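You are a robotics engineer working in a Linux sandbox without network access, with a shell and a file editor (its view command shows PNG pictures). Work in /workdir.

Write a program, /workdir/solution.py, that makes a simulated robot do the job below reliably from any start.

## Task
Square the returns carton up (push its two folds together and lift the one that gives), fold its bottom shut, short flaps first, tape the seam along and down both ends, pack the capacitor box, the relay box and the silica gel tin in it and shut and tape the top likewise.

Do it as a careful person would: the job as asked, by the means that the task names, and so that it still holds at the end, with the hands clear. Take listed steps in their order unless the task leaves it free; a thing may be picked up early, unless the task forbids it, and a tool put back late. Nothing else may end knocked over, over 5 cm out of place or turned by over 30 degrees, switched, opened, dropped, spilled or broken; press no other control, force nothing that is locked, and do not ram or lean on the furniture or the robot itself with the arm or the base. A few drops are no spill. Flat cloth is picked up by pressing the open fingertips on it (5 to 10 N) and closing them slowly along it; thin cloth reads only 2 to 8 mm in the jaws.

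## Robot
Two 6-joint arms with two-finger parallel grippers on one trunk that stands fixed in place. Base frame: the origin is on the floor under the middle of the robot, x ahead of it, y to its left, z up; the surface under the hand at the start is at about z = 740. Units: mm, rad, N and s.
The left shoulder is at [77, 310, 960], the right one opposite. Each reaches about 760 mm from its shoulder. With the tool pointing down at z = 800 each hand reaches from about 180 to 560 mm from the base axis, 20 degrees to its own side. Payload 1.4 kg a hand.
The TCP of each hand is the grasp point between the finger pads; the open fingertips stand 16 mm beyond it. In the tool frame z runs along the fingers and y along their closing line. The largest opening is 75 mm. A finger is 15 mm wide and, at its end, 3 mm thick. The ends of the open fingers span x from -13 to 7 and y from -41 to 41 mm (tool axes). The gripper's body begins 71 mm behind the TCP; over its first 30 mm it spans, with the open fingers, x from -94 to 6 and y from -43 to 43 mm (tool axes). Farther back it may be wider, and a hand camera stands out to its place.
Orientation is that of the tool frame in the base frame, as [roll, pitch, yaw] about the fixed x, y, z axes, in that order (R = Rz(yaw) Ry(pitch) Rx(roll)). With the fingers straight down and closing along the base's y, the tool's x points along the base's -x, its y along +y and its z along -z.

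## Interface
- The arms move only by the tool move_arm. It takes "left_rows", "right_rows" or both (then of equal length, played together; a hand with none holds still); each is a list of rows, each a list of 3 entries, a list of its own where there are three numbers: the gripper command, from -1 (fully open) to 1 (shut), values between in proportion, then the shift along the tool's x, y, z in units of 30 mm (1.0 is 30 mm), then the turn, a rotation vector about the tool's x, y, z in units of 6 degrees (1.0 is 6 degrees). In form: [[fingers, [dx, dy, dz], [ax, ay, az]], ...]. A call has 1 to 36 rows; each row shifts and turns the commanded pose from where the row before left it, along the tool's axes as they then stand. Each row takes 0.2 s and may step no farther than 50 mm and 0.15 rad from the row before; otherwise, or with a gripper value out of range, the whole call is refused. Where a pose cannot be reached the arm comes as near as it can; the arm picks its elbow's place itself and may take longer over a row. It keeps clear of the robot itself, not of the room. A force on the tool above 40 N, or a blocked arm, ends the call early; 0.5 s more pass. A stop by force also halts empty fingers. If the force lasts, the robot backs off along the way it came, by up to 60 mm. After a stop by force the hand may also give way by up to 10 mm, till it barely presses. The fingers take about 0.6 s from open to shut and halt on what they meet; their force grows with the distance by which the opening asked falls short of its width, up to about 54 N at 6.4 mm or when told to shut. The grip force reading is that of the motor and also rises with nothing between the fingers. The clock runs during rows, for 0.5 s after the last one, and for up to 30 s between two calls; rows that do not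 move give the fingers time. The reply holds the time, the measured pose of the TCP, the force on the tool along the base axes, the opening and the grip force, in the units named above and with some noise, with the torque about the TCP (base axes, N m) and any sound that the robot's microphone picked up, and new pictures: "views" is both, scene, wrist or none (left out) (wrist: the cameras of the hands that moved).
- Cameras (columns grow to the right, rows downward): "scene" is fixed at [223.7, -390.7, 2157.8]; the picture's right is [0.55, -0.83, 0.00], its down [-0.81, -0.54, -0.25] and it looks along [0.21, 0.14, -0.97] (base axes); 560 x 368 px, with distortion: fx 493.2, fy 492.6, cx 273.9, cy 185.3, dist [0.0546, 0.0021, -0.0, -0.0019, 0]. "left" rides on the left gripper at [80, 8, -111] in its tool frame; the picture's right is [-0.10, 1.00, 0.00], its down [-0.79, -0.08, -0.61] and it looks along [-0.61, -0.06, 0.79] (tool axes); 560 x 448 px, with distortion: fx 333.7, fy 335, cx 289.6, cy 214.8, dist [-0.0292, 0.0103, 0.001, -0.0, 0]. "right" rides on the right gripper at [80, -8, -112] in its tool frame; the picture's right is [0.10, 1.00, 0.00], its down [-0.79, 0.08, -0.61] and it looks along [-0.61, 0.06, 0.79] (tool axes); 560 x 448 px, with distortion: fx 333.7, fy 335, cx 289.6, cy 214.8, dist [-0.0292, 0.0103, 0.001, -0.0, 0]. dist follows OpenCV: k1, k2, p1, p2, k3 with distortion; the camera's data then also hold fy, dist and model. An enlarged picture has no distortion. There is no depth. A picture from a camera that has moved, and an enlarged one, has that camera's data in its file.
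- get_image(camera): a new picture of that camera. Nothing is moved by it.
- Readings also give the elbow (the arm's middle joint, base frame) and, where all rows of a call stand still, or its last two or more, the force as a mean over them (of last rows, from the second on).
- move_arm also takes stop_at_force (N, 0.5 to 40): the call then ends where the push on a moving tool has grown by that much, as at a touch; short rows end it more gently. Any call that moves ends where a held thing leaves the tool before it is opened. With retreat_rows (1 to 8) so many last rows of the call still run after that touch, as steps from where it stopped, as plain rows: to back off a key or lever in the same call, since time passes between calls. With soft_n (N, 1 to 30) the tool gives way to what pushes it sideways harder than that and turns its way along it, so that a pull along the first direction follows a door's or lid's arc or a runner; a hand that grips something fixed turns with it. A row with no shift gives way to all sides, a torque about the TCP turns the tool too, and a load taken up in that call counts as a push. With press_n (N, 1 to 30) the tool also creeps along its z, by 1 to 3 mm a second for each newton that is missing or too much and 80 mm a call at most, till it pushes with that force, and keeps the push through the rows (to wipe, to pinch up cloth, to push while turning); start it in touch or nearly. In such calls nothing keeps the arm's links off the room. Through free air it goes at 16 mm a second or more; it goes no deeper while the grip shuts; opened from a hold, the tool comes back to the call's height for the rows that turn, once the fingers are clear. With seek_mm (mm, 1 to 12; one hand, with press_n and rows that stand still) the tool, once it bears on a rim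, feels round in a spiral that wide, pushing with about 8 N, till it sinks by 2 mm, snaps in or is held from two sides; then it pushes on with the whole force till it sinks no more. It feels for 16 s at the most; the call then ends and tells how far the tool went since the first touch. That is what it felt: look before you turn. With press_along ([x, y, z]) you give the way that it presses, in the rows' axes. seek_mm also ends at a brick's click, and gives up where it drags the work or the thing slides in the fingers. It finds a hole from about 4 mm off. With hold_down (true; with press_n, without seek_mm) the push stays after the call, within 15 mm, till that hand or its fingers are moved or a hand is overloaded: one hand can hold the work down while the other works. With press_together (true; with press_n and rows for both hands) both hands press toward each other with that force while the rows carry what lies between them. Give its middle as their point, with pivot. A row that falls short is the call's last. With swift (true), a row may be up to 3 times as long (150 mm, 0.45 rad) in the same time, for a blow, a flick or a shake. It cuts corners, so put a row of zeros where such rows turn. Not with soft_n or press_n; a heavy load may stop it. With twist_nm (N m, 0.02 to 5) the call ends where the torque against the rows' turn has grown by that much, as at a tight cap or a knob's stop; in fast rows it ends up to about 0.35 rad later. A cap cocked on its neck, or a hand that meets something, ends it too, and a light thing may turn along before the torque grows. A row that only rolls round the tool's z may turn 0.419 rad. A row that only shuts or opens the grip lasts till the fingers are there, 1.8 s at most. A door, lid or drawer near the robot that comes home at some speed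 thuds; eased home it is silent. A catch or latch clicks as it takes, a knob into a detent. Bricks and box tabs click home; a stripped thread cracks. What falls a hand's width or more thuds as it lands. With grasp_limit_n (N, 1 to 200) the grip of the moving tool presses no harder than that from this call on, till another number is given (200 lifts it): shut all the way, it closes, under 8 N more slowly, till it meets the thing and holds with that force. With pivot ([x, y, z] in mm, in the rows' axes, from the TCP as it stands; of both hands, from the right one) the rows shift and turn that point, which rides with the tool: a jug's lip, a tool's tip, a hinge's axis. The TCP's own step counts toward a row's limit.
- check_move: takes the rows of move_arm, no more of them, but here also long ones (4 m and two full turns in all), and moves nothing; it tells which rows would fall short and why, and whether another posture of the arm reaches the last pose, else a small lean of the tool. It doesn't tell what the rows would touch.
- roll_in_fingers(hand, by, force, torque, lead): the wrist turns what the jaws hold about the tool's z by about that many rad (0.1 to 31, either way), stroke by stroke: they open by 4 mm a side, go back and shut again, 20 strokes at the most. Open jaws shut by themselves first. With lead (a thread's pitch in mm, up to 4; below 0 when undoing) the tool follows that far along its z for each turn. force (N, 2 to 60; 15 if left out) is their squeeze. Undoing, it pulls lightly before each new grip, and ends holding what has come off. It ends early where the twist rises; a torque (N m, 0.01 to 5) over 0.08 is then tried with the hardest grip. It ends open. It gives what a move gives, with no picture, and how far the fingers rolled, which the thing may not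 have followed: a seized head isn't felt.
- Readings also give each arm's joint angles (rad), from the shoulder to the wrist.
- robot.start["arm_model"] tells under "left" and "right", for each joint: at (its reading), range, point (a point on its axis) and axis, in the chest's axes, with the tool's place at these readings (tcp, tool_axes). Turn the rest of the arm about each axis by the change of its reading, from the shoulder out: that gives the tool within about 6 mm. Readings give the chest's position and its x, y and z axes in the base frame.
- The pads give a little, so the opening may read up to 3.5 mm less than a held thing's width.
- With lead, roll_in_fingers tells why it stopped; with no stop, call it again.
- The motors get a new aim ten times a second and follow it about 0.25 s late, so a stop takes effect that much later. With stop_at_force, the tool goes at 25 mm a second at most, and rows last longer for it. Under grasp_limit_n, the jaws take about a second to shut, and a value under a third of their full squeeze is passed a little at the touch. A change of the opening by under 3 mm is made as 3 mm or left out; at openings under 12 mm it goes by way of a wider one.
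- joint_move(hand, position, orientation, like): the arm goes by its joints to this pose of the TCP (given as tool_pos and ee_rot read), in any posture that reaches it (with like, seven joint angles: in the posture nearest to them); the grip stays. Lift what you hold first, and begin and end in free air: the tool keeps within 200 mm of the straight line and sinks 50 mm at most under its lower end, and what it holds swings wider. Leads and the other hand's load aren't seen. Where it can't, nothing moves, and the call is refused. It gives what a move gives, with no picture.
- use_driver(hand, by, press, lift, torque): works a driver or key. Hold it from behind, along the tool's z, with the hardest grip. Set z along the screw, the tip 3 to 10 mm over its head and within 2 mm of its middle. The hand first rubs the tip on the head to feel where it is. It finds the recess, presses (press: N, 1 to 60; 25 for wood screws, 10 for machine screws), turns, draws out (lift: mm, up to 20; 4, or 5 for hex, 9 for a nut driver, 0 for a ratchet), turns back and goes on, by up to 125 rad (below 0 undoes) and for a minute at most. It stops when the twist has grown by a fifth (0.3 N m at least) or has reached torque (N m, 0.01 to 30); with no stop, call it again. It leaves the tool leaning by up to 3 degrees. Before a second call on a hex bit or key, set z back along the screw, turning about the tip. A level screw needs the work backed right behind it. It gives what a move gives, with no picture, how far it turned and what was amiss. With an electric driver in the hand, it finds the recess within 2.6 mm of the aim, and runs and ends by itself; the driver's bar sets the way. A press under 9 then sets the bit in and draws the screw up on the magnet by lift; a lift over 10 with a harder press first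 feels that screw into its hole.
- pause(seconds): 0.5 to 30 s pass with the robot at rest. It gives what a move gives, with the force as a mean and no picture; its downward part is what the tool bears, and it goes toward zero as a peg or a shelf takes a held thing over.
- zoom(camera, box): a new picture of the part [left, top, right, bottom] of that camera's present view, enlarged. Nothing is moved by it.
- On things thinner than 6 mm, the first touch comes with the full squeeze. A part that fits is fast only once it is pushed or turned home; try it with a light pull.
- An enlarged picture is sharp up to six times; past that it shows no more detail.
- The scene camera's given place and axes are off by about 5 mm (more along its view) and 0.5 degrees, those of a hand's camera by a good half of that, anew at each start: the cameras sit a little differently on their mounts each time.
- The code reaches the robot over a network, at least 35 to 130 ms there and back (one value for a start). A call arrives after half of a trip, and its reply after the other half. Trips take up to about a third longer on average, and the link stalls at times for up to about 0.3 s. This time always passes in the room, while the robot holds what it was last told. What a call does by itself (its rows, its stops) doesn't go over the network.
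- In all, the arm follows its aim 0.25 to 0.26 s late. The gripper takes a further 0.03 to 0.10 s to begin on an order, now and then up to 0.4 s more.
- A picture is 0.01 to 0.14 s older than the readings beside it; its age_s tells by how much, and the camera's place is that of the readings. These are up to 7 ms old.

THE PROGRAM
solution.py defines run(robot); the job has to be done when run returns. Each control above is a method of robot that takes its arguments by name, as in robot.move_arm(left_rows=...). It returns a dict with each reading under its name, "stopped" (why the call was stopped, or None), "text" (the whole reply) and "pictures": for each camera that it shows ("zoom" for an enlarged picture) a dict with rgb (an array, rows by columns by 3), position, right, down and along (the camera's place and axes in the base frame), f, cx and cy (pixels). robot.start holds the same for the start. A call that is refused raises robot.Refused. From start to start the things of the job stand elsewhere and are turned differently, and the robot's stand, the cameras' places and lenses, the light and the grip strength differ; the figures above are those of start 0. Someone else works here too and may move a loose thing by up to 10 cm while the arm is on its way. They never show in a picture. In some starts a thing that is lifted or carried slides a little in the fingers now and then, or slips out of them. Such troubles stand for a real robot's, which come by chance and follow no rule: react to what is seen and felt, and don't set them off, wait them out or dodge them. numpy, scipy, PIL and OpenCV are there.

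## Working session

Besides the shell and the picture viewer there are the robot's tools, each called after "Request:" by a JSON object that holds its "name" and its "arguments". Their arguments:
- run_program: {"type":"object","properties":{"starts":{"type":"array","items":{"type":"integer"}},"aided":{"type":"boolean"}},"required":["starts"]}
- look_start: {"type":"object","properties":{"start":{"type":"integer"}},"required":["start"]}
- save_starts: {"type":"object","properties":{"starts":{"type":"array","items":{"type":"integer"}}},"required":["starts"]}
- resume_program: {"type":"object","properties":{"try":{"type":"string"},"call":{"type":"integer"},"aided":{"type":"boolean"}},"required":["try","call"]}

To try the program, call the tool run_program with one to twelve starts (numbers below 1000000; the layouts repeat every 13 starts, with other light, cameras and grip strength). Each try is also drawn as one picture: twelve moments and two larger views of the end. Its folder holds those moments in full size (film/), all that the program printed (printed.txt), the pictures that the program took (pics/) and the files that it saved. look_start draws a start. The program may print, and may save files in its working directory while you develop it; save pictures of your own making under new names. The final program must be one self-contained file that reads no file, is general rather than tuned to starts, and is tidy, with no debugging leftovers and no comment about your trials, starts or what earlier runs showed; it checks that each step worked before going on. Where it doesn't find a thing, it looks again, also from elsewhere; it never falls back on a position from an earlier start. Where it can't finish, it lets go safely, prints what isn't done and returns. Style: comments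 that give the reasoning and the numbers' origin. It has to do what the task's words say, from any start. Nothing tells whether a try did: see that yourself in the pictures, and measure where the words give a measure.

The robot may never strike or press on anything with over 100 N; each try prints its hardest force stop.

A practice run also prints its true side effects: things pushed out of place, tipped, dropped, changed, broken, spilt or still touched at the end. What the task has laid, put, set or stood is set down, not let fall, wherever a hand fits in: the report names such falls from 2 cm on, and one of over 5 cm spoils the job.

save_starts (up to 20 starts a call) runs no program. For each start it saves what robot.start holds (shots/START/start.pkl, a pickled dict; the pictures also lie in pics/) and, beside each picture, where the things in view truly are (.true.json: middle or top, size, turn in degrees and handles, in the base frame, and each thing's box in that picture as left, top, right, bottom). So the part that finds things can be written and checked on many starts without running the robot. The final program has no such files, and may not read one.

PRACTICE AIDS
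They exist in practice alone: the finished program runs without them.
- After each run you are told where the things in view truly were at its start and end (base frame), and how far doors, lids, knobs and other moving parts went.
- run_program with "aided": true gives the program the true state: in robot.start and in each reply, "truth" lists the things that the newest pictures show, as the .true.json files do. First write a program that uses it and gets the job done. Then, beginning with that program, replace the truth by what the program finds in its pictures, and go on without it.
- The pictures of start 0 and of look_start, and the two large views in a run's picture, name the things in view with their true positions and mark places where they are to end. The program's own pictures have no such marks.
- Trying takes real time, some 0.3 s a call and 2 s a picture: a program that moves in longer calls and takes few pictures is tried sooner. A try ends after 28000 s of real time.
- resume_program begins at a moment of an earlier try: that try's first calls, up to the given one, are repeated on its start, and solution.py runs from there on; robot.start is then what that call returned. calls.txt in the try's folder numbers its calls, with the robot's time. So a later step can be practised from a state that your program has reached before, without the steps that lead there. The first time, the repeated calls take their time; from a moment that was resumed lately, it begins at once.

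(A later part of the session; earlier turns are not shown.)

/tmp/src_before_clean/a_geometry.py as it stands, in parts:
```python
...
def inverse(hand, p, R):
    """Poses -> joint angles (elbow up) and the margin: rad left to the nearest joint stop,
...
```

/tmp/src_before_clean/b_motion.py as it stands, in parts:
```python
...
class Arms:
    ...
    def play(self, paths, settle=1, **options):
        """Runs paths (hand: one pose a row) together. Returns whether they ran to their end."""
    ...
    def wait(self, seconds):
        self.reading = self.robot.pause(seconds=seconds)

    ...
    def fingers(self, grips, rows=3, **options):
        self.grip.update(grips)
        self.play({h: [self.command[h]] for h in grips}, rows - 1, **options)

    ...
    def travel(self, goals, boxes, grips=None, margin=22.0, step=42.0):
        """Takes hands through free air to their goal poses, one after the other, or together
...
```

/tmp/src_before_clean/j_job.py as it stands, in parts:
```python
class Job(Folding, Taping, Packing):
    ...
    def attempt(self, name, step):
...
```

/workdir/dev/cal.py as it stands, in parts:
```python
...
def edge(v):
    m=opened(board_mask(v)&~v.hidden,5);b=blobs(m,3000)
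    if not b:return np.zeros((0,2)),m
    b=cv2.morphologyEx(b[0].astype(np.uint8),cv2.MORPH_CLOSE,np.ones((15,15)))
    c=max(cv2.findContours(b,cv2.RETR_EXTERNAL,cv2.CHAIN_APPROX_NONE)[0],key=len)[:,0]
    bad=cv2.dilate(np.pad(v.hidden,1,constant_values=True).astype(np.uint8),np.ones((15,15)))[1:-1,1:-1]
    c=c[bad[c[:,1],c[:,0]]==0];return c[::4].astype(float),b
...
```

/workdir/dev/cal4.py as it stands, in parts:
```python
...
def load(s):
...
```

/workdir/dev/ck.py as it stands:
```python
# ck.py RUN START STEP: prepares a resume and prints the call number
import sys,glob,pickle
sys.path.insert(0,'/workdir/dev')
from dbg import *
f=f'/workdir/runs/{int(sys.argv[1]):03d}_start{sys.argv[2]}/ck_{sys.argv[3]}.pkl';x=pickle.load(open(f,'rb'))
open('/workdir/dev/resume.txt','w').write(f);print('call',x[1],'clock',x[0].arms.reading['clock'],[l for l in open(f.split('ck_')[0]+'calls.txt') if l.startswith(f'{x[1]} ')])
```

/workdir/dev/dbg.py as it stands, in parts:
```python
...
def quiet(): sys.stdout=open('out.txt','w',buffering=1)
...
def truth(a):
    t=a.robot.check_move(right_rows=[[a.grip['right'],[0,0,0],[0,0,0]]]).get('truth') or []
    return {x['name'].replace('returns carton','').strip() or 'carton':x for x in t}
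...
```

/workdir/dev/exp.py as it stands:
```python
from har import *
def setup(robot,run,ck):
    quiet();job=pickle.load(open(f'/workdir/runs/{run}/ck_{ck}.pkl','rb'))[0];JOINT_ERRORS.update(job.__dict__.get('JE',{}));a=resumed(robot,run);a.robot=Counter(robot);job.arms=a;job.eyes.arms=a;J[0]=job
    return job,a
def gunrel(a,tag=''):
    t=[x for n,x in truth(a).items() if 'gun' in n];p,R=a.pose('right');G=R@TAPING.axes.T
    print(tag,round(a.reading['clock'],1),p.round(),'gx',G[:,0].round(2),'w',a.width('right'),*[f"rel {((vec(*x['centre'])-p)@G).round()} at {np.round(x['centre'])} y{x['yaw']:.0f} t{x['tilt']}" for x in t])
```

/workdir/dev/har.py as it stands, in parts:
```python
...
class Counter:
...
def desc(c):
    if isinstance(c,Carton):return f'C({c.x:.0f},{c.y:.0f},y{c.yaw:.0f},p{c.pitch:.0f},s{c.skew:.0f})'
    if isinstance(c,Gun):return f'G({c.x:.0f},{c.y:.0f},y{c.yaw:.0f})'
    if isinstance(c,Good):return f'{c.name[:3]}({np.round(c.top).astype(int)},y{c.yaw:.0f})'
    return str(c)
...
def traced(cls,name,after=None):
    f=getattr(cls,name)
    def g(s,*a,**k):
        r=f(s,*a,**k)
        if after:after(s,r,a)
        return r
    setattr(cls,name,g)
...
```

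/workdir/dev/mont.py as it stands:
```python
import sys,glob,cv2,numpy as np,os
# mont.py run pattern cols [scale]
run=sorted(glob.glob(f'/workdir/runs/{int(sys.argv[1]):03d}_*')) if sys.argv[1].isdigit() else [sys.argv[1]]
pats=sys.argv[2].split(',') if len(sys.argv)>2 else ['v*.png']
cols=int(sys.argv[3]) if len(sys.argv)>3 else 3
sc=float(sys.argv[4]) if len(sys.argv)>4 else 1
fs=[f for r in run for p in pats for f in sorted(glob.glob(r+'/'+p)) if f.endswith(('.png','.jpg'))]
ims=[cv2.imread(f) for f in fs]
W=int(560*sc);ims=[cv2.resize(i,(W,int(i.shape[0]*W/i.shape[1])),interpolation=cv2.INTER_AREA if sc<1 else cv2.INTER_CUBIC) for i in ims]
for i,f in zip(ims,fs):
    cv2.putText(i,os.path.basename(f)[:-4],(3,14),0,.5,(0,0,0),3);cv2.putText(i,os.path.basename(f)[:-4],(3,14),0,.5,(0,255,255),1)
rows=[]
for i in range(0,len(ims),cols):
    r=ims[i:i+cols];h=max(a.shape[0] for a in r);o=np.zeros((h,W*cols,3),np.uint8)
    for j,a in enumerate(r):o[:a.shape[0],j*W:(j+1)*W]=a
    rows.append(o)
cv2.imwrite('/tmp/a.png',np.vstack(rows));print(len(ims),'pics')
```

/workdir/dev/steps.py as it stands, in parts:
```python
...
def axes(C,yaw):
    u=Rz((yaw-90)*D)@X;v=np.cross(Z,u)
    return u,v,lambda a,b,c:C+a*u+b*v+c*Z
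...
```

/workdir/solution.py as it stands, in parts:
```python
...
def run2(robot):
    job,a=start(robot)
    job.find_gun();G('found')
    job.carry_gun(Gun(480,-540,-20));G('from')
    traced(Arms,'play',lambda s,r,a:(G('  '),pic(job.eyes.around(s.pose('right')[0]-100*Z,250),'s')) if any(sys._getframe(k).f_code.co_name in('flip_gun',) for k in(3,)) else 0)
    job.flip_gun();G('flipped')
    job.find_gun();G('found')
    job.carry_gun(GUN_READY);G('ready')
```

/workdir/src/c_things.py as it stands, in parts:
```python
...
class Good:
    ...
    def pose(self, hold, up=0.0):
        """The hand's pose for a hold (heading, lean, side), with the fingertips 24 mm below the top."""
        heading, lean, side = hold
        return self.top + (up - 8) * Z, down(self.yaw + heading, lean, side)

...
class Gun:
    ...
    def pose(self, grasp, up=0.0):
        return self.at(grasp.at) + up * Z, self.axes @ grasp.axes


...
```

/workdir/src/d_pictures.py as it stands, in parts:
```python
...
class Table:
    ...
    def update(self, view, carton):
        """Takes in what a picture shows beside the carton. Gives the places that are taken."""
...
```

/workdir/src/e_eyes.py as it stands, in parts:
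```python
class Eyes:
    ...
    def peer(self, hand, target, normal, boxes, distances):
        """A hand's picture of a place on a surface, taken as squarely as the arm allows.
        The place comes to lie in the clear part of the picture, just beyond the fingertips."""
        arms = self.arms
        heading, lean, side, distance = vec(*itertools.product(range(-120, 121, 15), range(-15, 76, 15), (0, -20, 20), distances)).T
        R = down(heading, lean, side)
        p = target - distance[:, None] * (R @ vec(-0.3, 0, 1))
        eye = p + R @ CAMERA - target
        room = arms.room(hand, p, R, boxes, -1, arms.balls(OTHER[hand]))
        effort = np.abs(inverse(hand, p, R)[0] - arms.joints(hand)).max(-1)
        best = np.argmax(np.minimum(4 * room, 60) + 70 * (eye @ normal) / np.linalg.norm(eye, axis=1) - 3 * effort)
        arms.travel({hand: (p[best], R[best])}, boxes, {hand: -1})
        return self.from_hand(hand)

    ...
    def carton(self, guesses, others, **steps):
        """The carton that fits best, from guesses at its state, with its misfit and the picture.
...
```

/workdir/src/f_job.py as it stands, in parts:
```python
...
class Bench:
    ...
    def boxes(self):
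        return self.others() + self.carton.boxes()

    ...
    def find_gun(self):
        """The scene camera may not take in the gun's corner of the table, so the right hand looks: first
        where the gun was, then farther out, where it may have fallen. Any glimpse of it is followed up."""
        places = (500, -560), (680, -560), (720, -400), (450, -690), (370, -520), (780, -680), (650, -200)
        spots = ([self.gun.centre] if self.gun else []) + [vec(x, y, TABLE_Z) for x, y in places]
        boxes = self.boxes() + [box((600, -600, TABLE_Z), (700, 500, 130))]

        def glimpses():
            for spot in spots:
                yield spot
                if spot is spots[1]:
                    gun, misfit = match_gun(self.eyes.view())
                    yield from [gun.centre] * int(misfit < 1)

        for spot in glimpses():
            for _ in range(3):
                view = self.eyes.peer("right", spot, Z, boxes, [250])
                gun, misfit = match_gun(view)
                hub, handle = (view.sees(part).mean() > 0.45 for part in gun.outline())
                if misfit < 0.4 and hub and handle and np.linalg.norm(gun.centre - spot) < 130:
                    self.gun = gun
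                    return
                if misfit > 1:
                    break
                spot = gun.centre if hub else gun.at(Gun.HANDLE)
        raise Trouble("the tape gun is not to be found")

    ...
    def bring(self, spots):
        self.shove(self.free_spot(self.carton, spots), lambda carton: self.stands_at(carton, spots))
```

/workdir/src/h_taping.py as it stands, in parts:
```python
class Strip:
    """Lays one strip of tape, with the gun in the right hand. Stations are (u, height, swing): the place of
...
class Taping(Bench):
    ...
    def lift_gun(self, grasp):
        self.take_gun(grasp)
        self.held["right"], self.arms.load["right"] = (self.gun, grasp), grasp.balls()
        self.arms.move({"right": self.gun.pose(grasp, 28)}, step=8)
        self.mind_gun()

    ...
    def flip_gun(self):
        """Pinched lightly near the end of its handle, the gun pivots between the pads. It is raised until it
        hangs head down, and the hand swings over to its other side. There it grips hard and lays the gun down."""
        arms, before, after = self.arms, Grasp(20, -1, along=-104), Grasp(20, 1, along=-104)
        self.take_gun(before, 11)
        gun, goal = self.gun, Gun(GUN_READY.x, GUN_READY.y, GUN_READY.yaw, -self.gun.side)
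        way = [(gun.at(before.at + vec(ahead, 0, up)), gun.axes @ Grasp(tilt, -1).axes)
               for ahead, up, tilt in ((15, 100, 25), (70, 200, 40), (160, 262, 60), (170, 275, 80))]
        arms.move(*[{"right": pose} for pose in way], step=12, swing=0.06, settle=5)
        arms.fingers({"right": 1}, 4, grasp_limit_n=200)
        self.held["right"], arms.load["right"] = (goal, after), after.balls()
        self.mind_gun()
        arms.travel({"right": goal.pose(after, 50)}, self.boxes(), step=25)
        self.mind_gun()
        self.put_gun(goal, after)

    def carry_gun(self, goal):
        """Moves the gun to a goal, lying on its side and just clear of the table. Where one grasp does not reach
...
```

```bash
cd /workdir; export OMP_NUM_THREADS=1; sed -i 's/Grasp(20, 1, along=-104)/Grasp(28, 1, along=-104)/' src/h_taping.py; cat > /tmp/t5.py <<'EOF'
import sys;sys.path.insert(0,'/workdir/dev')
from dbg import *
for d in sorted(glob.glob('/workdir/runs/0[89]*')+glob.glob('/workdir/runs/10[0-2]*')):
    try:f=open(d+'/log.pkl','rb')
    except OSError:continue
    prev=None
    try:
        while True:
            c,g,r=pickle.load(f)
            if prev and 'left the' in r['text']+str(r['stopped']) :
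                h='right' if prev['right_grip_width']<70 and g['right']>.9 and prev['right_grip_width']>5 else 'left'
                R=Rotation.from_euler('xyz',r[h+'_ee_rot']).as_matrix()
                print(d[-12:],h,round(r['clock']),round(r['clock']-prev['clock'],1),prev[h+'_grip_width'],np.round(prev[h+'_tool_pos']),'->',np.round(r[h+'_tool_pos']),'gunx',(R@TAPING.axes.T)[:,0].round(2),r.get('heard'))
            prev=r
    except EOFError:pass
EOF
python3 /tmp/t5.py | sed -E 's/ +/ /g'
```

```text
/083_start92 left 161 5.9 1.8 [ 343. -248. 902.] -> [ 500. -191. 999.] gunx [ 0.4 0.3 -0.9] None
/086_start88 right 1010 4.0 21.8 [ 411. -569. 787.] -> [ 500. -571. 897.] gunx [ 0.1 1. -0.2] None
090_start104 right 615 6.2 21.8 [ 485. -401. 1140.] -> [ 455. -569. 901.] gunx [0.4 0.9 0. ] thud
090_start104 right 756 4.5 21.8 [ 398. -595. 788.] -> [ 474. -588. 929.] gunx [-0. 0.9 -0.4] None
090_start110 right 548 6.6 21.8 [ 557. -313. 1185.] -> [ 435. -602. 851.] gunx [ 0.5 0.9 -0. ] None
090_start110 right 634 6.9 21.8 [ 409. -588. 788.] -> [ 606. -404. 1076.] gunx [-0.1 0.2 -1. ] thud
090_start113 right 892 7.3 21.6 [ 401. -589. 795.] -> [ 583. -403. 1090.] gunx [-0. 0.1 -1. ] thud
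090_start114 right 554 5.9 21.8 [ 584. -336. 1157.] -> [ 473. -574. 900.] gunx [ 0.2 1. -0.1] thud
091_start110 right 553 1.7 21.8 [ 491. -576. 904.] -> [ 454. -587. 851.] gunx [ 0.5 0.9 -0. ] None
092_start110 right 545 1.6 21.8 [ 558. -464. 1186.] -> [ 560. -368. 1196.] gunx [ 0.2 -0.2 -1. ] thud
101_start117 right 1130 4.4 21.8 [ 404. -583. 790.] -> [ 525. -561. 902.] gunx [-0.1 0.9 -0.3] None
102_start130 left 1061 1.7 60.5 [608. 152. 779.] -> [605. 153. 799.] gunx [ 0. -1. -0.3] None
102_start135 right 874 2.1 47.6 [375. 51. 779.] -> [375. 52. 832.] gunx [-0.8 -0. -0.6] None
```

```bash
cd /workdir; export OMP_NUM_THREADS=1; python3 dev/ck.py 102 131 7; cat > dev/drop_exp.py <<'EOF'
import sys; sys.path.insert(0,'/workdir/dev')
from exp import *
def G(tag):
    t=[x for n,x in truth(J[0].arms).items() if 'gun' in n];g=J[0].gun;print('GUN',tag,round(J[0].arms.reading['clock']),desc(g),g and g.side,[(x['centre'],x['yaw'],x['tilt']) for x in t])
def run(robot):
  try:run2(robot)
  except Exception:traceback.print_exc(file=sys.stdout,limit=-2)
def start(robot):
    quiet();job=pickle.load(open('/workdir/runs/102_start131/ck_7.pkl','rb'))[0];JOINT_ERRORS.update(job.JE);job.arms.robot=Counter(robot);J[0]=job;job.missed=0*Z
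    return job,job.arms
def run2(robot):
    job,a=start(robot);VERB[0]=1
    job.bring(TAPE_SPOTS);job.carry_gun(GUN_READY)
    traced(Bench,'find_gun',lambda s,r,a:G('true'))
    for frac in FRACS:
        def step():
            if job.trial:return job.carry_gun(GUN_READY)
            job.lift_gun(TAPING)
            def cut(paths,*k,**o):
                del a.play
                a.play({h:v[:max(1,int(len(v)*frac))] for h,v in paths.items()},0);a.fingers({'right':.2},2);a.wait(1);a.fingers({'right':1});return False
            a.unsure.clear();a.play=cut
            a.travel({'right':Strip(job,job.carton.but(flaps=SHUT)).pose(172,-66,-8)},job.boxes())
        print('== drop',frac)
        if not job.attempt('drop',step):print('GAVE UP');break
        job.find_gun()
FRACS=(.55,.75,.9,1,.65,.82)
EOF
cp dev/drop_exp.py solution.py
```

```text
call 193 clock 432.1 ['193 432.6 s check_move\n']
```

Request:
{"name": "resume_program", "arguments": {"try": "102_start131", "call": 193, "aided": true}}

```text
start 131: the program ran to its end; ended at 1170 s after 393 calls; force stops 0; side effects: none; picture: runs/108_start131/film.png
truly, at the start (base frame, mm): returns carton middle [414.0, -127.0, 742.0], turned -115.0 degrees; capacitor box middle [470.0, 149.0, 769.0], turned 34.0 degrees; returns carton inside top [374.0, -108.0, 828.0], turned -115.0 degrees; relay box middle [350.0, 190.0, 766.0], turned -103.0 degrees; silica gel tin middle [309.0, 97.0, 768.0], turned 163.0 degrees; returns carton front bottom flap middle [330.0, -87.0, 742.0], turned to 0.0 degrees (shut 90.0, open 0.0); returns carton left bottom flap middle [348.0, -57.0, 749.0], turned to 0.0 degrees (shut 90.0, open 0.0); returns carton back bottom flap middle [257.0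, -240.0, 752.0], turned to 0.0 degrees (shut 90.0, open 0.0); returns carton left wall middle [429.0, -95.0, 749.0], turned to 2.0 degrees (shut 90.0, open 0.0); returns board middle [348.0, 191.0, 744.0], turned -103.0 degrees; returns carton back wall middle [341.0, -281.0, 752.0], turned to 178.0 degrees (shut 90.0, open 0.0); returns carton left top flap middle [511.0, -134.0, 749.0], turned to 0.0 degrees (shut 90.0, open 0.0); returns carton front top flap middle [499.0, -168.0, 742.0], turned to 0.0 degrees (shut 90.0, open 0.0); returns carton back top flap middle [426.0, -321.0, 752.0], turned to 0.0 degrees (shut 90.0, open 0.0)
truly, at the end (base frame, mm): returns carton middle [340.0, -191.0, 876.0], turned -49.0 degrees; capacitor box middle [470.0, 149.0, 769.0], turned 34.0 degrees; returns carton inside top [406.0, -134.0, 921.0], turned -49.0 degrees; relay box middle [350.0, 190.0, 766.0], turned -103.0 degrees; silica gel tin middle [309.0, 97.0, 768.0], turned 163.0 degrees; red tape gun middle [727.0, -641.0, 767.0], turned 176.0 degrees; returns board middle [348.0, 191.0, 744.0], turned -103.0 degrees; returns carton left wall middle [325.0, -42.0, 876.0], turned to 89.9 degrees (shut 90.0, open 0.0); returns carton left bottom flap middle [354.0, -75.0, 925.0], turned to 87.5 degrees (shut 90.0, open 0.0); returns carton back bottom flap middle [446.0, -99.0, 954.0], turned to 51.2 degrees (shut 90.0, open 0.0); returns carton back wall middle [471.0, -76.0, 876.0], turned to 90.1 degrees (shut 90.0, open 0.0); returns carton right wall middle [486.0, -225.0, 876.0], turned to 89.9 degrees (shut 90.0, open 0.0); returns carton left top flap middle [325.0, -42.0, 787.0], turned to -0.6 degrees (shut 90.0, open 0.0); returns carton right top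 flap middle [486.0, -225.0, 787.0], turned to 0.8 degrees (shut 90.0, open 0.0); returns carton front bottom flap middle [366.0, -169.0, 954.0], turned to 52.0 degrees (shut 90.0, open 0.0); returns carton right bottom flap middle [458.0, -193.0, 925.0], turned to 87.4 degrees (shut 90.0, open 0.0)
truly, parts that move: returns carton front bottom flap turns from 90 (shut) to 0 (open) degrees: 0 at the start, -7.6 to 90.3 on the way, 52 at the end; returns carton left bottom flap turns from 90 (shut) to 0 (open) degrees: 0 at the start, -19.2 to 122.1 on the way, 87.5 at the end; returns carton back bottom flap turns from 90 (shut) to 0 (open) degrees: 0 at the start, -8.8 to 90.3 on the way, 51.2 at the end; returns carton left wall turns from 90 (shut) to 0 (open) degrees: 2 at the start, 2 to 132.2 on the way, 89.9 at the end; returns carton back wall turns from 90 (shut) to 0 (open) degrees: 178 at the start, 47.8 to 178 on the way, 90.1 at the end; returns carton left top flap turns from 90 (shut) to 0 (open) degrees: 0 at the start, -0.9 to 0.2 on the way, -0.6 at the end; returns carton front top flap turns from 90 (shut) to 0 (open) degrees: 0 at the start, -3.1 to 8 on the way, 0.5 at the end; returns carton back top flap turns from 90 (shut) to 0 (open) degrees: 0 at the start, 0 to 3.2 on the way, 1.1 at the end
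```

```bash
cd /workdir; cat runs/108_start131/out.txt | grep -E "==|GUN|Trying|GAVE|drag|flip_gun:170|lift_gun|Error|File|heard|stopped" | sed -E 's/ +/ /g' | cut -c1-120 | head -90
```

```text
 lift_gun:147 t=471 | r [ 326 -561 776] e=[-7 4 -5] F=[ 0 0 -5] w=21.8
== drop 0.55
 lift_gun:147 t=496 | r [ 401 -605 778] e=[-2 -7 -6] F=[ 1 0 -5] w=21.8
Trying to drop: an arm was stopped on its way.
GUN true 523 G(457,-532,y50) 1 [([449.0, -519.0, 769.0], 49.0, 0)]
 lift_gun:147 t=540 | r [ 430 -584 779] e=[-2 -5 -4] F=[ 1 0 -5] w=21.8
GUN true 550 G(433,-534,y51) 1 [([429.0, -522.0, 769.0], 51.0, 0)]
== drop 0.75
 lift_gun:147 t=567 | r [ 403 -600 779] e=[-2 -7 -6] F=[ 1 -2 -5] w=21.8
 | heard: thud
Trying to drop: an arm was stopped on its way.
GUN true 596 G(465,-692,y127) -1 [([470.0, -676.0, 767.0], 128.0, 176)]
 drag:249 t=620 | r [ 454 -479 848] e=[ 5 1 -4] F=[0 1 0]
GUN true 626 G(451,-560,y123) -1 [([453.0, -542.0, 767.0], 123.0, 176)]
 lift_gun:147 t=639 | r [ 490 -650 774] e=[ 0 -7 -6] F=[ 0 0 -4] w=21.8
 lift_gun:147 t=665 | r [ 387 -570 781] e=[-7 0 -6] F=[ 1 -1 -5] w=21.8
 flip_gun:170 t=695 | r [ 564 -541 1021] e=[ -7 4 -26] F=[ 1 0 -4] w=21.8
GUN true 712 G(442,-536,y51) 1 [([433.0, -523.0, 769.0], 50.0, 0)]
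GUN true 714 G(441,-535,y51) 1 [([433.0, -523.0, 769.0], 50.0, 0)]
== drop 0.9
 lift_gun:147 t=726 | r [ 409 -595 779] e=[-2 -2 -6] F=[ 0 1 -3] w=21.8
 | heard: thud
Trying to drop: an arm was stopped on its way.
GUN true 752 G(705,-499,y120) 1 [([694.0, -481.0, 769.0], 119.0, 0)]
 drag:249 t=773 | r [ 513 -496 837] e=[ 14 -3 -19] F=[ 2 -1 -1]
GUN true 778 G(582,-516,y127) 1 [([574.0, -499.0, 769.0], 128.0, 0)]
 lift_gun:147 t=791 | r [ 633 -561 780] e=[-4 -1 -7] F=[ 1 0 -5] w=21.8
GUN true 805 G(442,-533,y55) 1 [([433.0, -519.0, 769.0], 55.0, 0)]
== drop 1
 lift_gun:147 t=817 | r [ 411 -598 777] e=[-2 -6 -7] F=[-1 0 -5] w=21.8
 | heard: thud
Trying to drop: an arm was stopped on its way.
Trying to drop: a pose is out of the right arm's reach.
Trying to drop: a pose is out of the right arm's reach.
Trying to drop: a pose is out of the right arm's reach.
Trying to drop: the tape gun is not to be found.
Trying to drop: the tape gun is not to be found.
Trying to drop: a pose is out of the right arm's reach.
GAVE UP
```

```bash
cd /workdir; cat runs/108_start131/out.txt | sed -n '/== drop 1/,$p' | grep -E "match_gun|fit v.*G\(|Trying" | awk '/fit v/{printf "%s ",$2;next} /match_gun/{printf "%s %s %s; ",$2,$3,$4;next} {print "\n"$0}' | cut -c1-700 | head -8
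```

```text
v028_fit 
Trying to drop: an arm was stopped on its way.
v030_fit G(813,-487,y-46) 1 0.91; v031_fit G(744,-210,y24) -1 1.0; v032_fit G(408,-374,y40) 1 1.0; v033_fit G(465,-894,y140) 1 1.0; v034_fit G(240,-922,y30) 1 1.0; v035_fit G(420,-834,y-30) -1 1.01; v036_fit G(922,-576,y-40) -1 0.91; 
Trying to drop: a pose is out of the right arm's reach.
v038_fit G(811,-487,y-45) 1 0.88; v039_fit G(800,-86,y-160) 1 1.0; v040_fit G(1051,-267,y173) -1 1.33; v041_fit G(462,-881,y140) 1 1.0; v042_fit G(228,-930,y30) 1 1.0; v043_fit G(476,-878,y150) 1 1.0; v044_fit G(922,-576,y-40) -1 0.92; 
Trying to drop: a pose is out of the right arm's reach.
v046_fit G(813,-489,y-45) 1 0.81; v047_fit G(792,-181,y-150) 1 1.0; v048_fit G(780,-410,y124) 1 1.0; v049_fit G(815,-485,y-50) 1 0.61; v050_fit G(780,-82,y-150) 1 1.0; v051_fit G(957,-206,y135) 1 1.0; v052_fit G(923,-577,y-40) -1 0.91; 
Trying to drop: a pose is out of the right arm's reach.
```

```bash
cd /workdir; python3 dev/mont.py 108 'v03[0-6]*.jpg,v049*.jpg' 4 0.75
```

```text
8 pics
```

View /tmp/a.png

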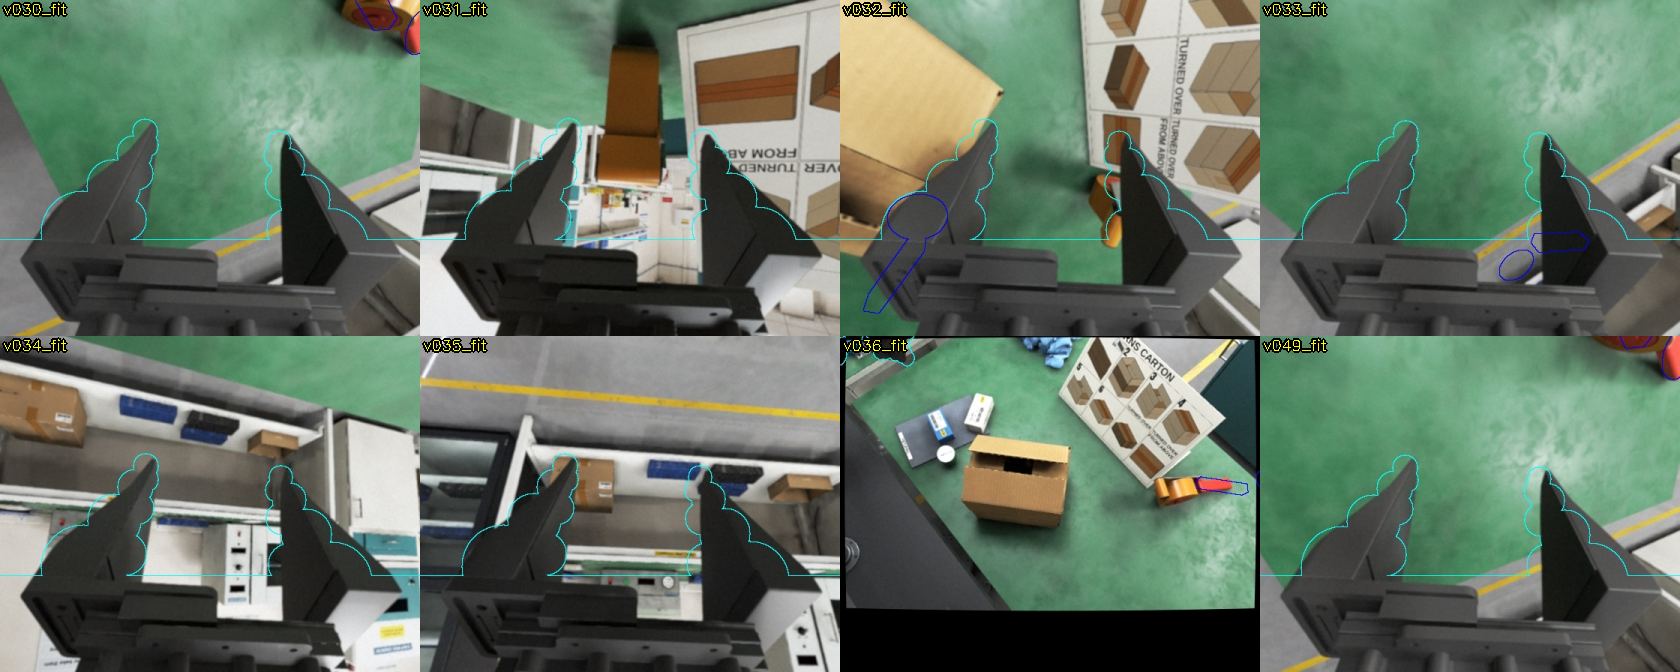

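```bash
cd /workdir; export OMP_NUM_THREADS=1; python3 - <<'EOF'
import sys;sys.path.insert(0,'dev');from sub import *
sub('f_job.py','''        boxes = self.boxes() + [box((600, -600, TABLE_Z), (700, 500, 130))]
''','''        # Lying, the gun is 58 mm high. After a fall it may stand on its edge.
        boxes = self.boxes() + [box((600, -600, TABLE_Z), (700, 500, 130)), box((770, -580, TABLE_Z), (360, 500, 280))]
''')
sub('f_job.py','''                view = self.eyes.peer("right", spot, Z, boxes, [250])
''','''                spot = np.clip(spot, (280, -760, 0), (820, -150, 800))
                view = self.eyes.peer("right", spot, Z, boxes, (250, 350, 450))
''')
sub('e_eyes.py','''np.linalg.norm(eye, axis=1) - 3 * effort)''','''np.linalg.norm(eye, axis=1) - 3 * effort - distance / 15)''')
EOF
cat > /tmp/t6.py <<'EOF'
import sys;sys.path.insert(0,'/workdir/dev')
from har import *
job=pickle.load(open('/workdir/runs/102_start131/ck_7.pkl','rb'))[0];JOINT_ERRORS.update(job.JE);arms=job.arms
boxes = job.boxes() + [box((600, -600, TABLE_Z), (700, 500, 130)), box((770, -580, TABLE_Z), (360, 500, 280))]
def tr(g,*a):
    p,R=g['right'];print(spot,(p+R@CAMERA).round(),'look',(R@vec(-.61,0,.79)).round(2),round(inverse('right',p,R)[1],2))
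arms.travel=tr;job.eyes.from_hand=lambda h:0
for spot in ((430,-530),(500, -560), (680, -560), (720, -400), (450, -690), (370, -520), (780, -680), (650, -200),(820,-760),(820,-150),(280,-150),(280,-760)):job.eyes.peer('right',vec(*spot,740),Z,boxes,(250,350,450))
EOF
python3 /tmp/t6.py; dev/wrap.sh ""
```

```text
(430, -530) [ 295. -471. 1112.] look [ 0.3 -0.4 -0.9] 0.17
(500, -560) [ 384. -468. 1112.] look [ 0.2 -0.5 -0.9] 0.3
(680, -560) [ 409. -366. 1118.] look [ 0.6 -0.6 -0.6] 0.16
(720, -400) [ 451. -431. 1034.] look [ 0.8  0.2 -0.6] 0.15
(450, -690) [ 313. -636. 1112.] look [ 0.5  0.1 -0.9] 0.32
(370, -520) [ 355. -577. 1136.] look [ 0.1  0.4 -0.9] 0.16
(780, -680) [ 424. -474. 1031.] look [ 0.7 -0.6 -0.4] 0.16
(650, -200) [ 534. -292. 1112.] look [ 0.2  0.5 -0.9] 0.17
(820, -760) [ 372. -640.  937.] look [ 1.  -0.3 -0.1] 0.2
(820, -150) [ 423. -256. 1031.] look [ 0.9  0.1 -0.4] 0.27
(280, -150) [ 265.  -93. 1136.] look [ 0.1 -0.4 -0.9] 0.19
(280, -760) [ 188. -644. 1112.] look [ 0.5 -0.2 -0.9] 0.36
```

Request:
{"name": "run_program", "arguments": {"starts": [115,127,139,140,141,142,143,144,145,146,147,148], "aided": true}}

```text
start 115: the program ran to its end; ended at 1320 s after 679 calls; force stops 0; side effects: none; picture: runs/109_start115/film.png
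truly, at the start (base frame, mm): returns carton middle [520.0, -140.0, 742.0], turned -90.0 degrees; capacitor box middle [646.0, 77.0, 769.0], turned -45.0 degrees; returns carton inside top [475.0, -140.0, 828.0], turned -90.0 degrees; relay box middle [532.0, 140.0, 766.0], turned -90.0 degrees; silica gel tin middle [417.0, 123.0, 771.0], turned 75.0 degrees; returns carton back bottom flap middle [426.0, -310.0, 752.0], turned to 0.0 degrees (shut 90.0, open 0.0); returns carton front bottom flap middle [426.0, -140.0, 742.0], turned to 0.0 degrees (shut 90.0, open 0.0); returns carton left bottom flap middle [430.0, -105.0, 749.0], turned to 0.0 degrees (shut 90.0, open 0.0); returns carton back wall middle [520.0, -310.0, 752.0], turned to 178.0 degrees (shut 90.0, open 0.0); returns carton left wall middle [520.0, -105.0, 749.0], turned to 2.0 degrees (shut 90.0, open 0.0); returns carton back top flap middle [614.0, -310.0, 752.0], turned to 0.0 degrees (shut 90.0, open 0.0); returns carton front top flap middle [614.0, -140.0, 742.0], turned to 0.0 degrees (shut 90.0, open 0.0); returns carton left top flap middle [610.0, -105.0, 749.0], turned to 0.0 degrees (shut 90.0, open 0.0)
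truly, at the end (base frame, mm): returns carton middle [529.0, -121.0, 792.0], turned -49.0 degrees; returns carton left wall middle [384.0, -87.0, 792.0], turned to 89.6 degrees (shut 90.0, open 0.0); returns carton left top flap middle [412.0, -119.0, 839.0], turned to 90.0 degrees (shut 90.0, open 0.0); returns carton left bottom flap middle [412.0, -119.0, 745.0], turned to 89.7 degrees (shut 90.0, open 0.0); returns carton back top flap middle [431.0, -208.0, 843.0], turned to 90.2 degrees (shut 90.0, open 0.0); returns carton front top flap middle [497.0, -149.0, 843.0], turned to 90.3 degrees (shut 90.0, open 0.0); returns carton back wall middle [399.0, -236.0, 792.0], turned to 90.4 degrees (shut 90.0, open 0.0); red tape gun middle [536.0, -585.0, 769.0], turned 0.0 degrees; returns carton back bottom flap middle [431.0, -208.0, 742.0], turned to 90.0 degrees (shut 90.0, open 0.0); returns carton front bottom flap middle [497.0, -149.0, 742.0], turned to 90.0 degrees (shut 90.0, open 0.0); returns board middle [530.0, 140.0, 744.0], turned -90.0 degrees; returns carton right top flap middle [515.0, -238.0, 839.0], turned to 90.0 degrees (shut 90.0, open 0.0); returns carton right wall middle [544.0, -270.0, 792.0], turned to 89.6 degrees (shut 90.0, open 0.0)
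truly, parts that move: returns carton back bottom flap turns from 90 (shut) to 0 (open) degrees: 0 at the start, -10.4 to 90.3 on the way, 90 at the end; returns carton front bottom flap turns from 90 (shut) to 0 (open) degrees: 0 at the start, -8.9 to 90.3 on the way, 90 at the end; returns carton left bottom flap turns from 90 (shut) to 0 (open) degrees: 0 at the start, -19.2 to 124.5 on the way, 89.7 at the end; returns carton back wall turns from 90 (shut) to 0 (open) degrees: 178 at the start, 52.7 to 178 on the way, 90.4 at the end; returns carton left wall turns from 90 (shut) to 0 (open) degrees: 2 at the start, 2 to 127.3 on the way, 89.6 at the end; returns carton back top flap turns from 90 (shut) to 0 (open) degrees: 0 at the start, -1.9 to 90.3 on the way, 90.2 at the end; returns carton front top flap turns from 90 (shut) to 0 (open) degrees: 0 at the start, -15.6 to 90.3 on the way, 90.3 at the end; returns carton left top flap turns from 90 (shut) to 0 (open) degrees: 0 at the start, 0 to 117.3 on the way, 90 at the end

start 127: the program ran to its end; ended at 1063 s after 559 calls; force stops 0; side effects: none; picture: runs/109_start127/film.png
truly, at the start (base frame, mm): returns carton middle [425.0, -95.0, 742.0], turned -68.0 degrees; capacitor box middle [579.0, 131.0, 769.0], turned 138.0 degrees; returns carton inside top [383.0, -112.0, 828.0], turned -68.0 degrees; relay box middle [448.0, 200.0, 766.0], turned -92.0 degrees; silica gel tin middle [369.0, 128.0, 771.0], turned -112.0 degrees; returns board middle [446.0, 200.0, 744.0], turned -92.0 degrees; returns carton left bottom flap middle [328.0, -96.0, 749.0], turned to 0.0 degrees (shut 90.0, open 0.0); returns carton front bottom flap middle [337.0, -130.0, 742.0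], turned to 0.0 degrees (shut 90.0, open 0.0); returns carton left wall middle [412.0, -63.0, 749.0], turned to 2.0 degrees (shut 90.0, open 0.0); returns carton left top flap middle [495.0, -30.0, 749.0], turned to 0.0 degrees (shut 90.0, open 0.0); returns carton front top flap middle [512.0, -61.0, 742.0], turned to 0.0 degrees (shut 90.0, open 0.0); returns carton back bottom flap middle [400.0, -288.0, 752.0], turned to 0.0 degrees (shut 90.0, open 0.0); returns carton back wall middle [487.0, -253.0, 752.0], turned to 178.0 degrees (shut 90.0, open 0.0); returns carton back top flap middle [574.0, -219.0, 752.0], turned to 0.0 degrees (shut 90.0, open 0.0)
truly, at the end (base frame, mm): returns carton middle [509.0, -177.0, 792.0], turned -85.0 degrees; capacitor box middle [386.0, -163.0, 768.0], turned -85.0 degrees; returns carton inside top [423.0, -185.0, 748.0], turned -85.0 degrees; relay box middle [458.0, -152.0, 765.0], turned -84.0 degrees; silica gel tin middle [369.0, 128.0, 771.0], turned -112.0 degrees; returns board middle [446.0, 200.0, 744.0], turned -92.0 degrees; returns carton left wall middle [412.0, -66.0, 792.0], turned to 88.5 degrees (shut 90.0, open 0.0); returns carton left top flap middle [412.0, -67.0, 882.0], turned to 1.3 degrees (shut 90.0, open 0.0); returns carton left bottom flap middle [417.0, -109.0, 746.0], turned to 89.9 degrees (shut 90.0, open 0.0); returns carton back wall middle [337.0, -197.0, 792.0], turned to 91.5 degrees (shut 90.0, open 0.0); returns carton back top flap middle [339.0, -197.0, 886.0], turned to 2.9 degrees (shut 90.0, open 0.0); returns carton back bottom flap middle [380.0, -193.0, 742.0], turned to 90.1 degrees (shut 90.0, open 0.0); returns carton front bottom flap middle [466.0, -181.0, 742.0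], turned to 90.1 degrees (shut 90.0, open 0.0); returns carton front top flap middle [509.0, -177.0, 886.0], turned to -0.1 degrees (shut 90.0, open 0.0); returns carton right bottom flap middle [429.0, -266.0, 746.0], turned to 89.9 degrees (shut 90.0, open 0.0); returns carton right wall middle [434.0, -309.0, 792.0], turned to 88.5 degrees (shut 90.0, open 0.0)
truly, parts that move: returns carton left bottom flap turns from 90 (shut) to 0 (open) degrees: 0 at the start, -18.3 to 124.2 on the way, 89.9 at the end; returns carton front bottom flap turns from 90 (shut) to 0 (open) degrees: 0 at the start, -9 to 90.3 on the way, 90.1 at the end; returns carton left wall turns from 90 (shut) to 0 (open) degrees: 2 at the start, 2 to 127.7 on the way, 88.5 at the end; returns carton left top flap turns from 90 (shut) to 0 (open) degrees: 0 at the start, 0 to 2.1 on the way, 1.3 at the end; returns carton front top flap turns from 90 (shut) to 0 (open) degrees: 0 at the start, -1.6 to 8.6 on the way, -0.1 at the end; returns carton back bottom flap turns from 90 (shut) to 0 (open) degrees: 0 at the start, -10.5 to 90.3 on the way, 90.1 at the end; returns carton back wall turns from 90 (shut) to 0 (open) degrees: 178 at the start, 52.3 to 178 on the way, 91.5 at the end; returns carton back top flap turns from 90 (shut) to 0 (open) degrees: 0 at the start, 0 to 17.3 on the way, 2.9 at the end

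start 139: the program ran to its end; ended at 1548 s after 781 calls; force stops 0; side effects: none; picture: runs/109_start139/film.png
truly, at the start (base frame, mm): returns carton middle [453.0, -290.0, 742.0], turned -6.0 degrees; capacitor box middle [602.0, 11.0, 768.0], turned -33.0 degrees; returns carton inside top [448.0, -335.0, 828.0], turned -6.0 degrees; relay box middle [466.0, 74.0, 766.0], turned -95.0 degrees; silica gel tin middle [348.0, 63.0, 771.0], turned 110.0 degrees; returns carton left wall middle [418.0, -287.0, 749.0], turned to 2.0 degrees (shut 90.0, open 0.0); returns carton left bottom flap middle [409.0, -376.0, 749.0], turned to 0.0 degrees (shut 90.0, open 0.0); returns carton left top flap middle [427.0, -197.0, 749.0], turned to 0.0 degrees (shut 90.0, open 0.0); returns carton front bottom flap middle [444.0, -384.0, 742.0], turned to 0.0 degrees (shut 90.0, open 0.0); returns carton front top flap middle [462.0, -197.0, 742.0], turned to 0.0 degrees (shut 90.0, open 0.0); returns board middle [464.0, 74.0, 744.0], turned -95.0 degrees; returns carton back wall middle [622.0, -307.0, 752.0], turned to 178.0 degrees (shut 90.0, open 0.0); returns carton back bottom flap middle [613.0, -400.0, 752.0], turned to 0.0 degrees (shut 90.0, open 0.0); returns carton back top flap middle [631.0, -214.0, 752.0], turned to 0.0 degrees (shut 90.0, open 0.0); red tape gun middle [504.0, -667.0, 769.0], turned 16.0 degrees
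truly, at the end (base frame, mm): returns carton middle [504.0, -128.0, 792.0], turned -51.0 degrees; returns carton left wall middle [361.0, -89.0, 792.0], turned to 88.8 degrees (shut 90.0, open 0.0); returns carton left top flap middle [389.0, -122.0, 839.0], turned to 90.0 degrees (shut 90.0, open 0.0); returns carton left bottom flap middle [389.0, -122.0, 745.0], turned to 89.7 degrees (shut 90.0, open 0.0); returns board middle [464.0, 74.0, 744.0], turned -95.0 degrees; returns carton front top flap middle [470.0, -155.0, 843.0], turned to 90.3 degrees (shut 90.0, open 0.0); returns carton back top flap middle [404.0, -213.0, 843.0], turned to 90.2 degrees (shut 90.0, open 0.0); returns carton front bottom flap middle [470.0, -155.0, 742.0], turned to 90.0 degrees (shut 90.0, open 0.0); returns carton back bottom flap middle [404.0, -213.0, 742.0], turned to 90.0 degrees (shut 90.0, open 0.0); returns carton back wall middle [370.0, -240.0, 792.0], turned to 91.2 degrees (shut 90.0, open 0.0); red tape gun middle [510.0, -670.0, 769.0], turned 14.0 degrees; returns carton right top flap middle [486.0, -246.0, 839.0], turned to 90.0 degrees (shut 90.0, open 0.0); returns carton right wall middle [513.0, -279.0, 792.0], turned to 88.8 degrees (shut 90.0, open 0.0)
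truly, parts that move: returns carton left wall turns from 90 (shut) to 0 (open) degrees: 2 at the start, 2 to 130.2 on the way, 88.8 at the end; returns carton left bottom flap turns from 90 (shut) to 0 (open) degrees: 0 at the start, -19 to 121.3 on the way, 89.7 at the end; returns carton left top flap turns from 90 (shut) to 0 (open) degrees: 0 at the start, -0.1 to 112.9 on the way, 90 at the end; returns carton front bottom flap turns from 90 (shut) to 0 (open) degrees: 0 at the start, -10.6 to 90.3 on the way, 90 at the end; returns carton front top flap turns from 90 (shut) to 0 (open) degrees: 0 at the start, -25.6 to 90.3 on the way, 90.3 at the end; returns carton back wall turns from 90 (shut) to 0 (open) degrees: 178 at the start, 49.8 to 178 on the way, 91.2 at the end; returns carton back bottom flap turns from 90 (shut) to 0 (open) degrees: 0 at the start, -11.4 to 90.3 on the way, 90 at the end; returns carton back top flap turns from 90 (shut) to 0 (open) degrees: 0 at the start, -3.4 to 90.3 on the way, 90.2 at the end

start 140: the program ran to its end; ended at 1345 s after 692 calls; force stops 0; side effects: none; picture: runs/109_start140/film.png
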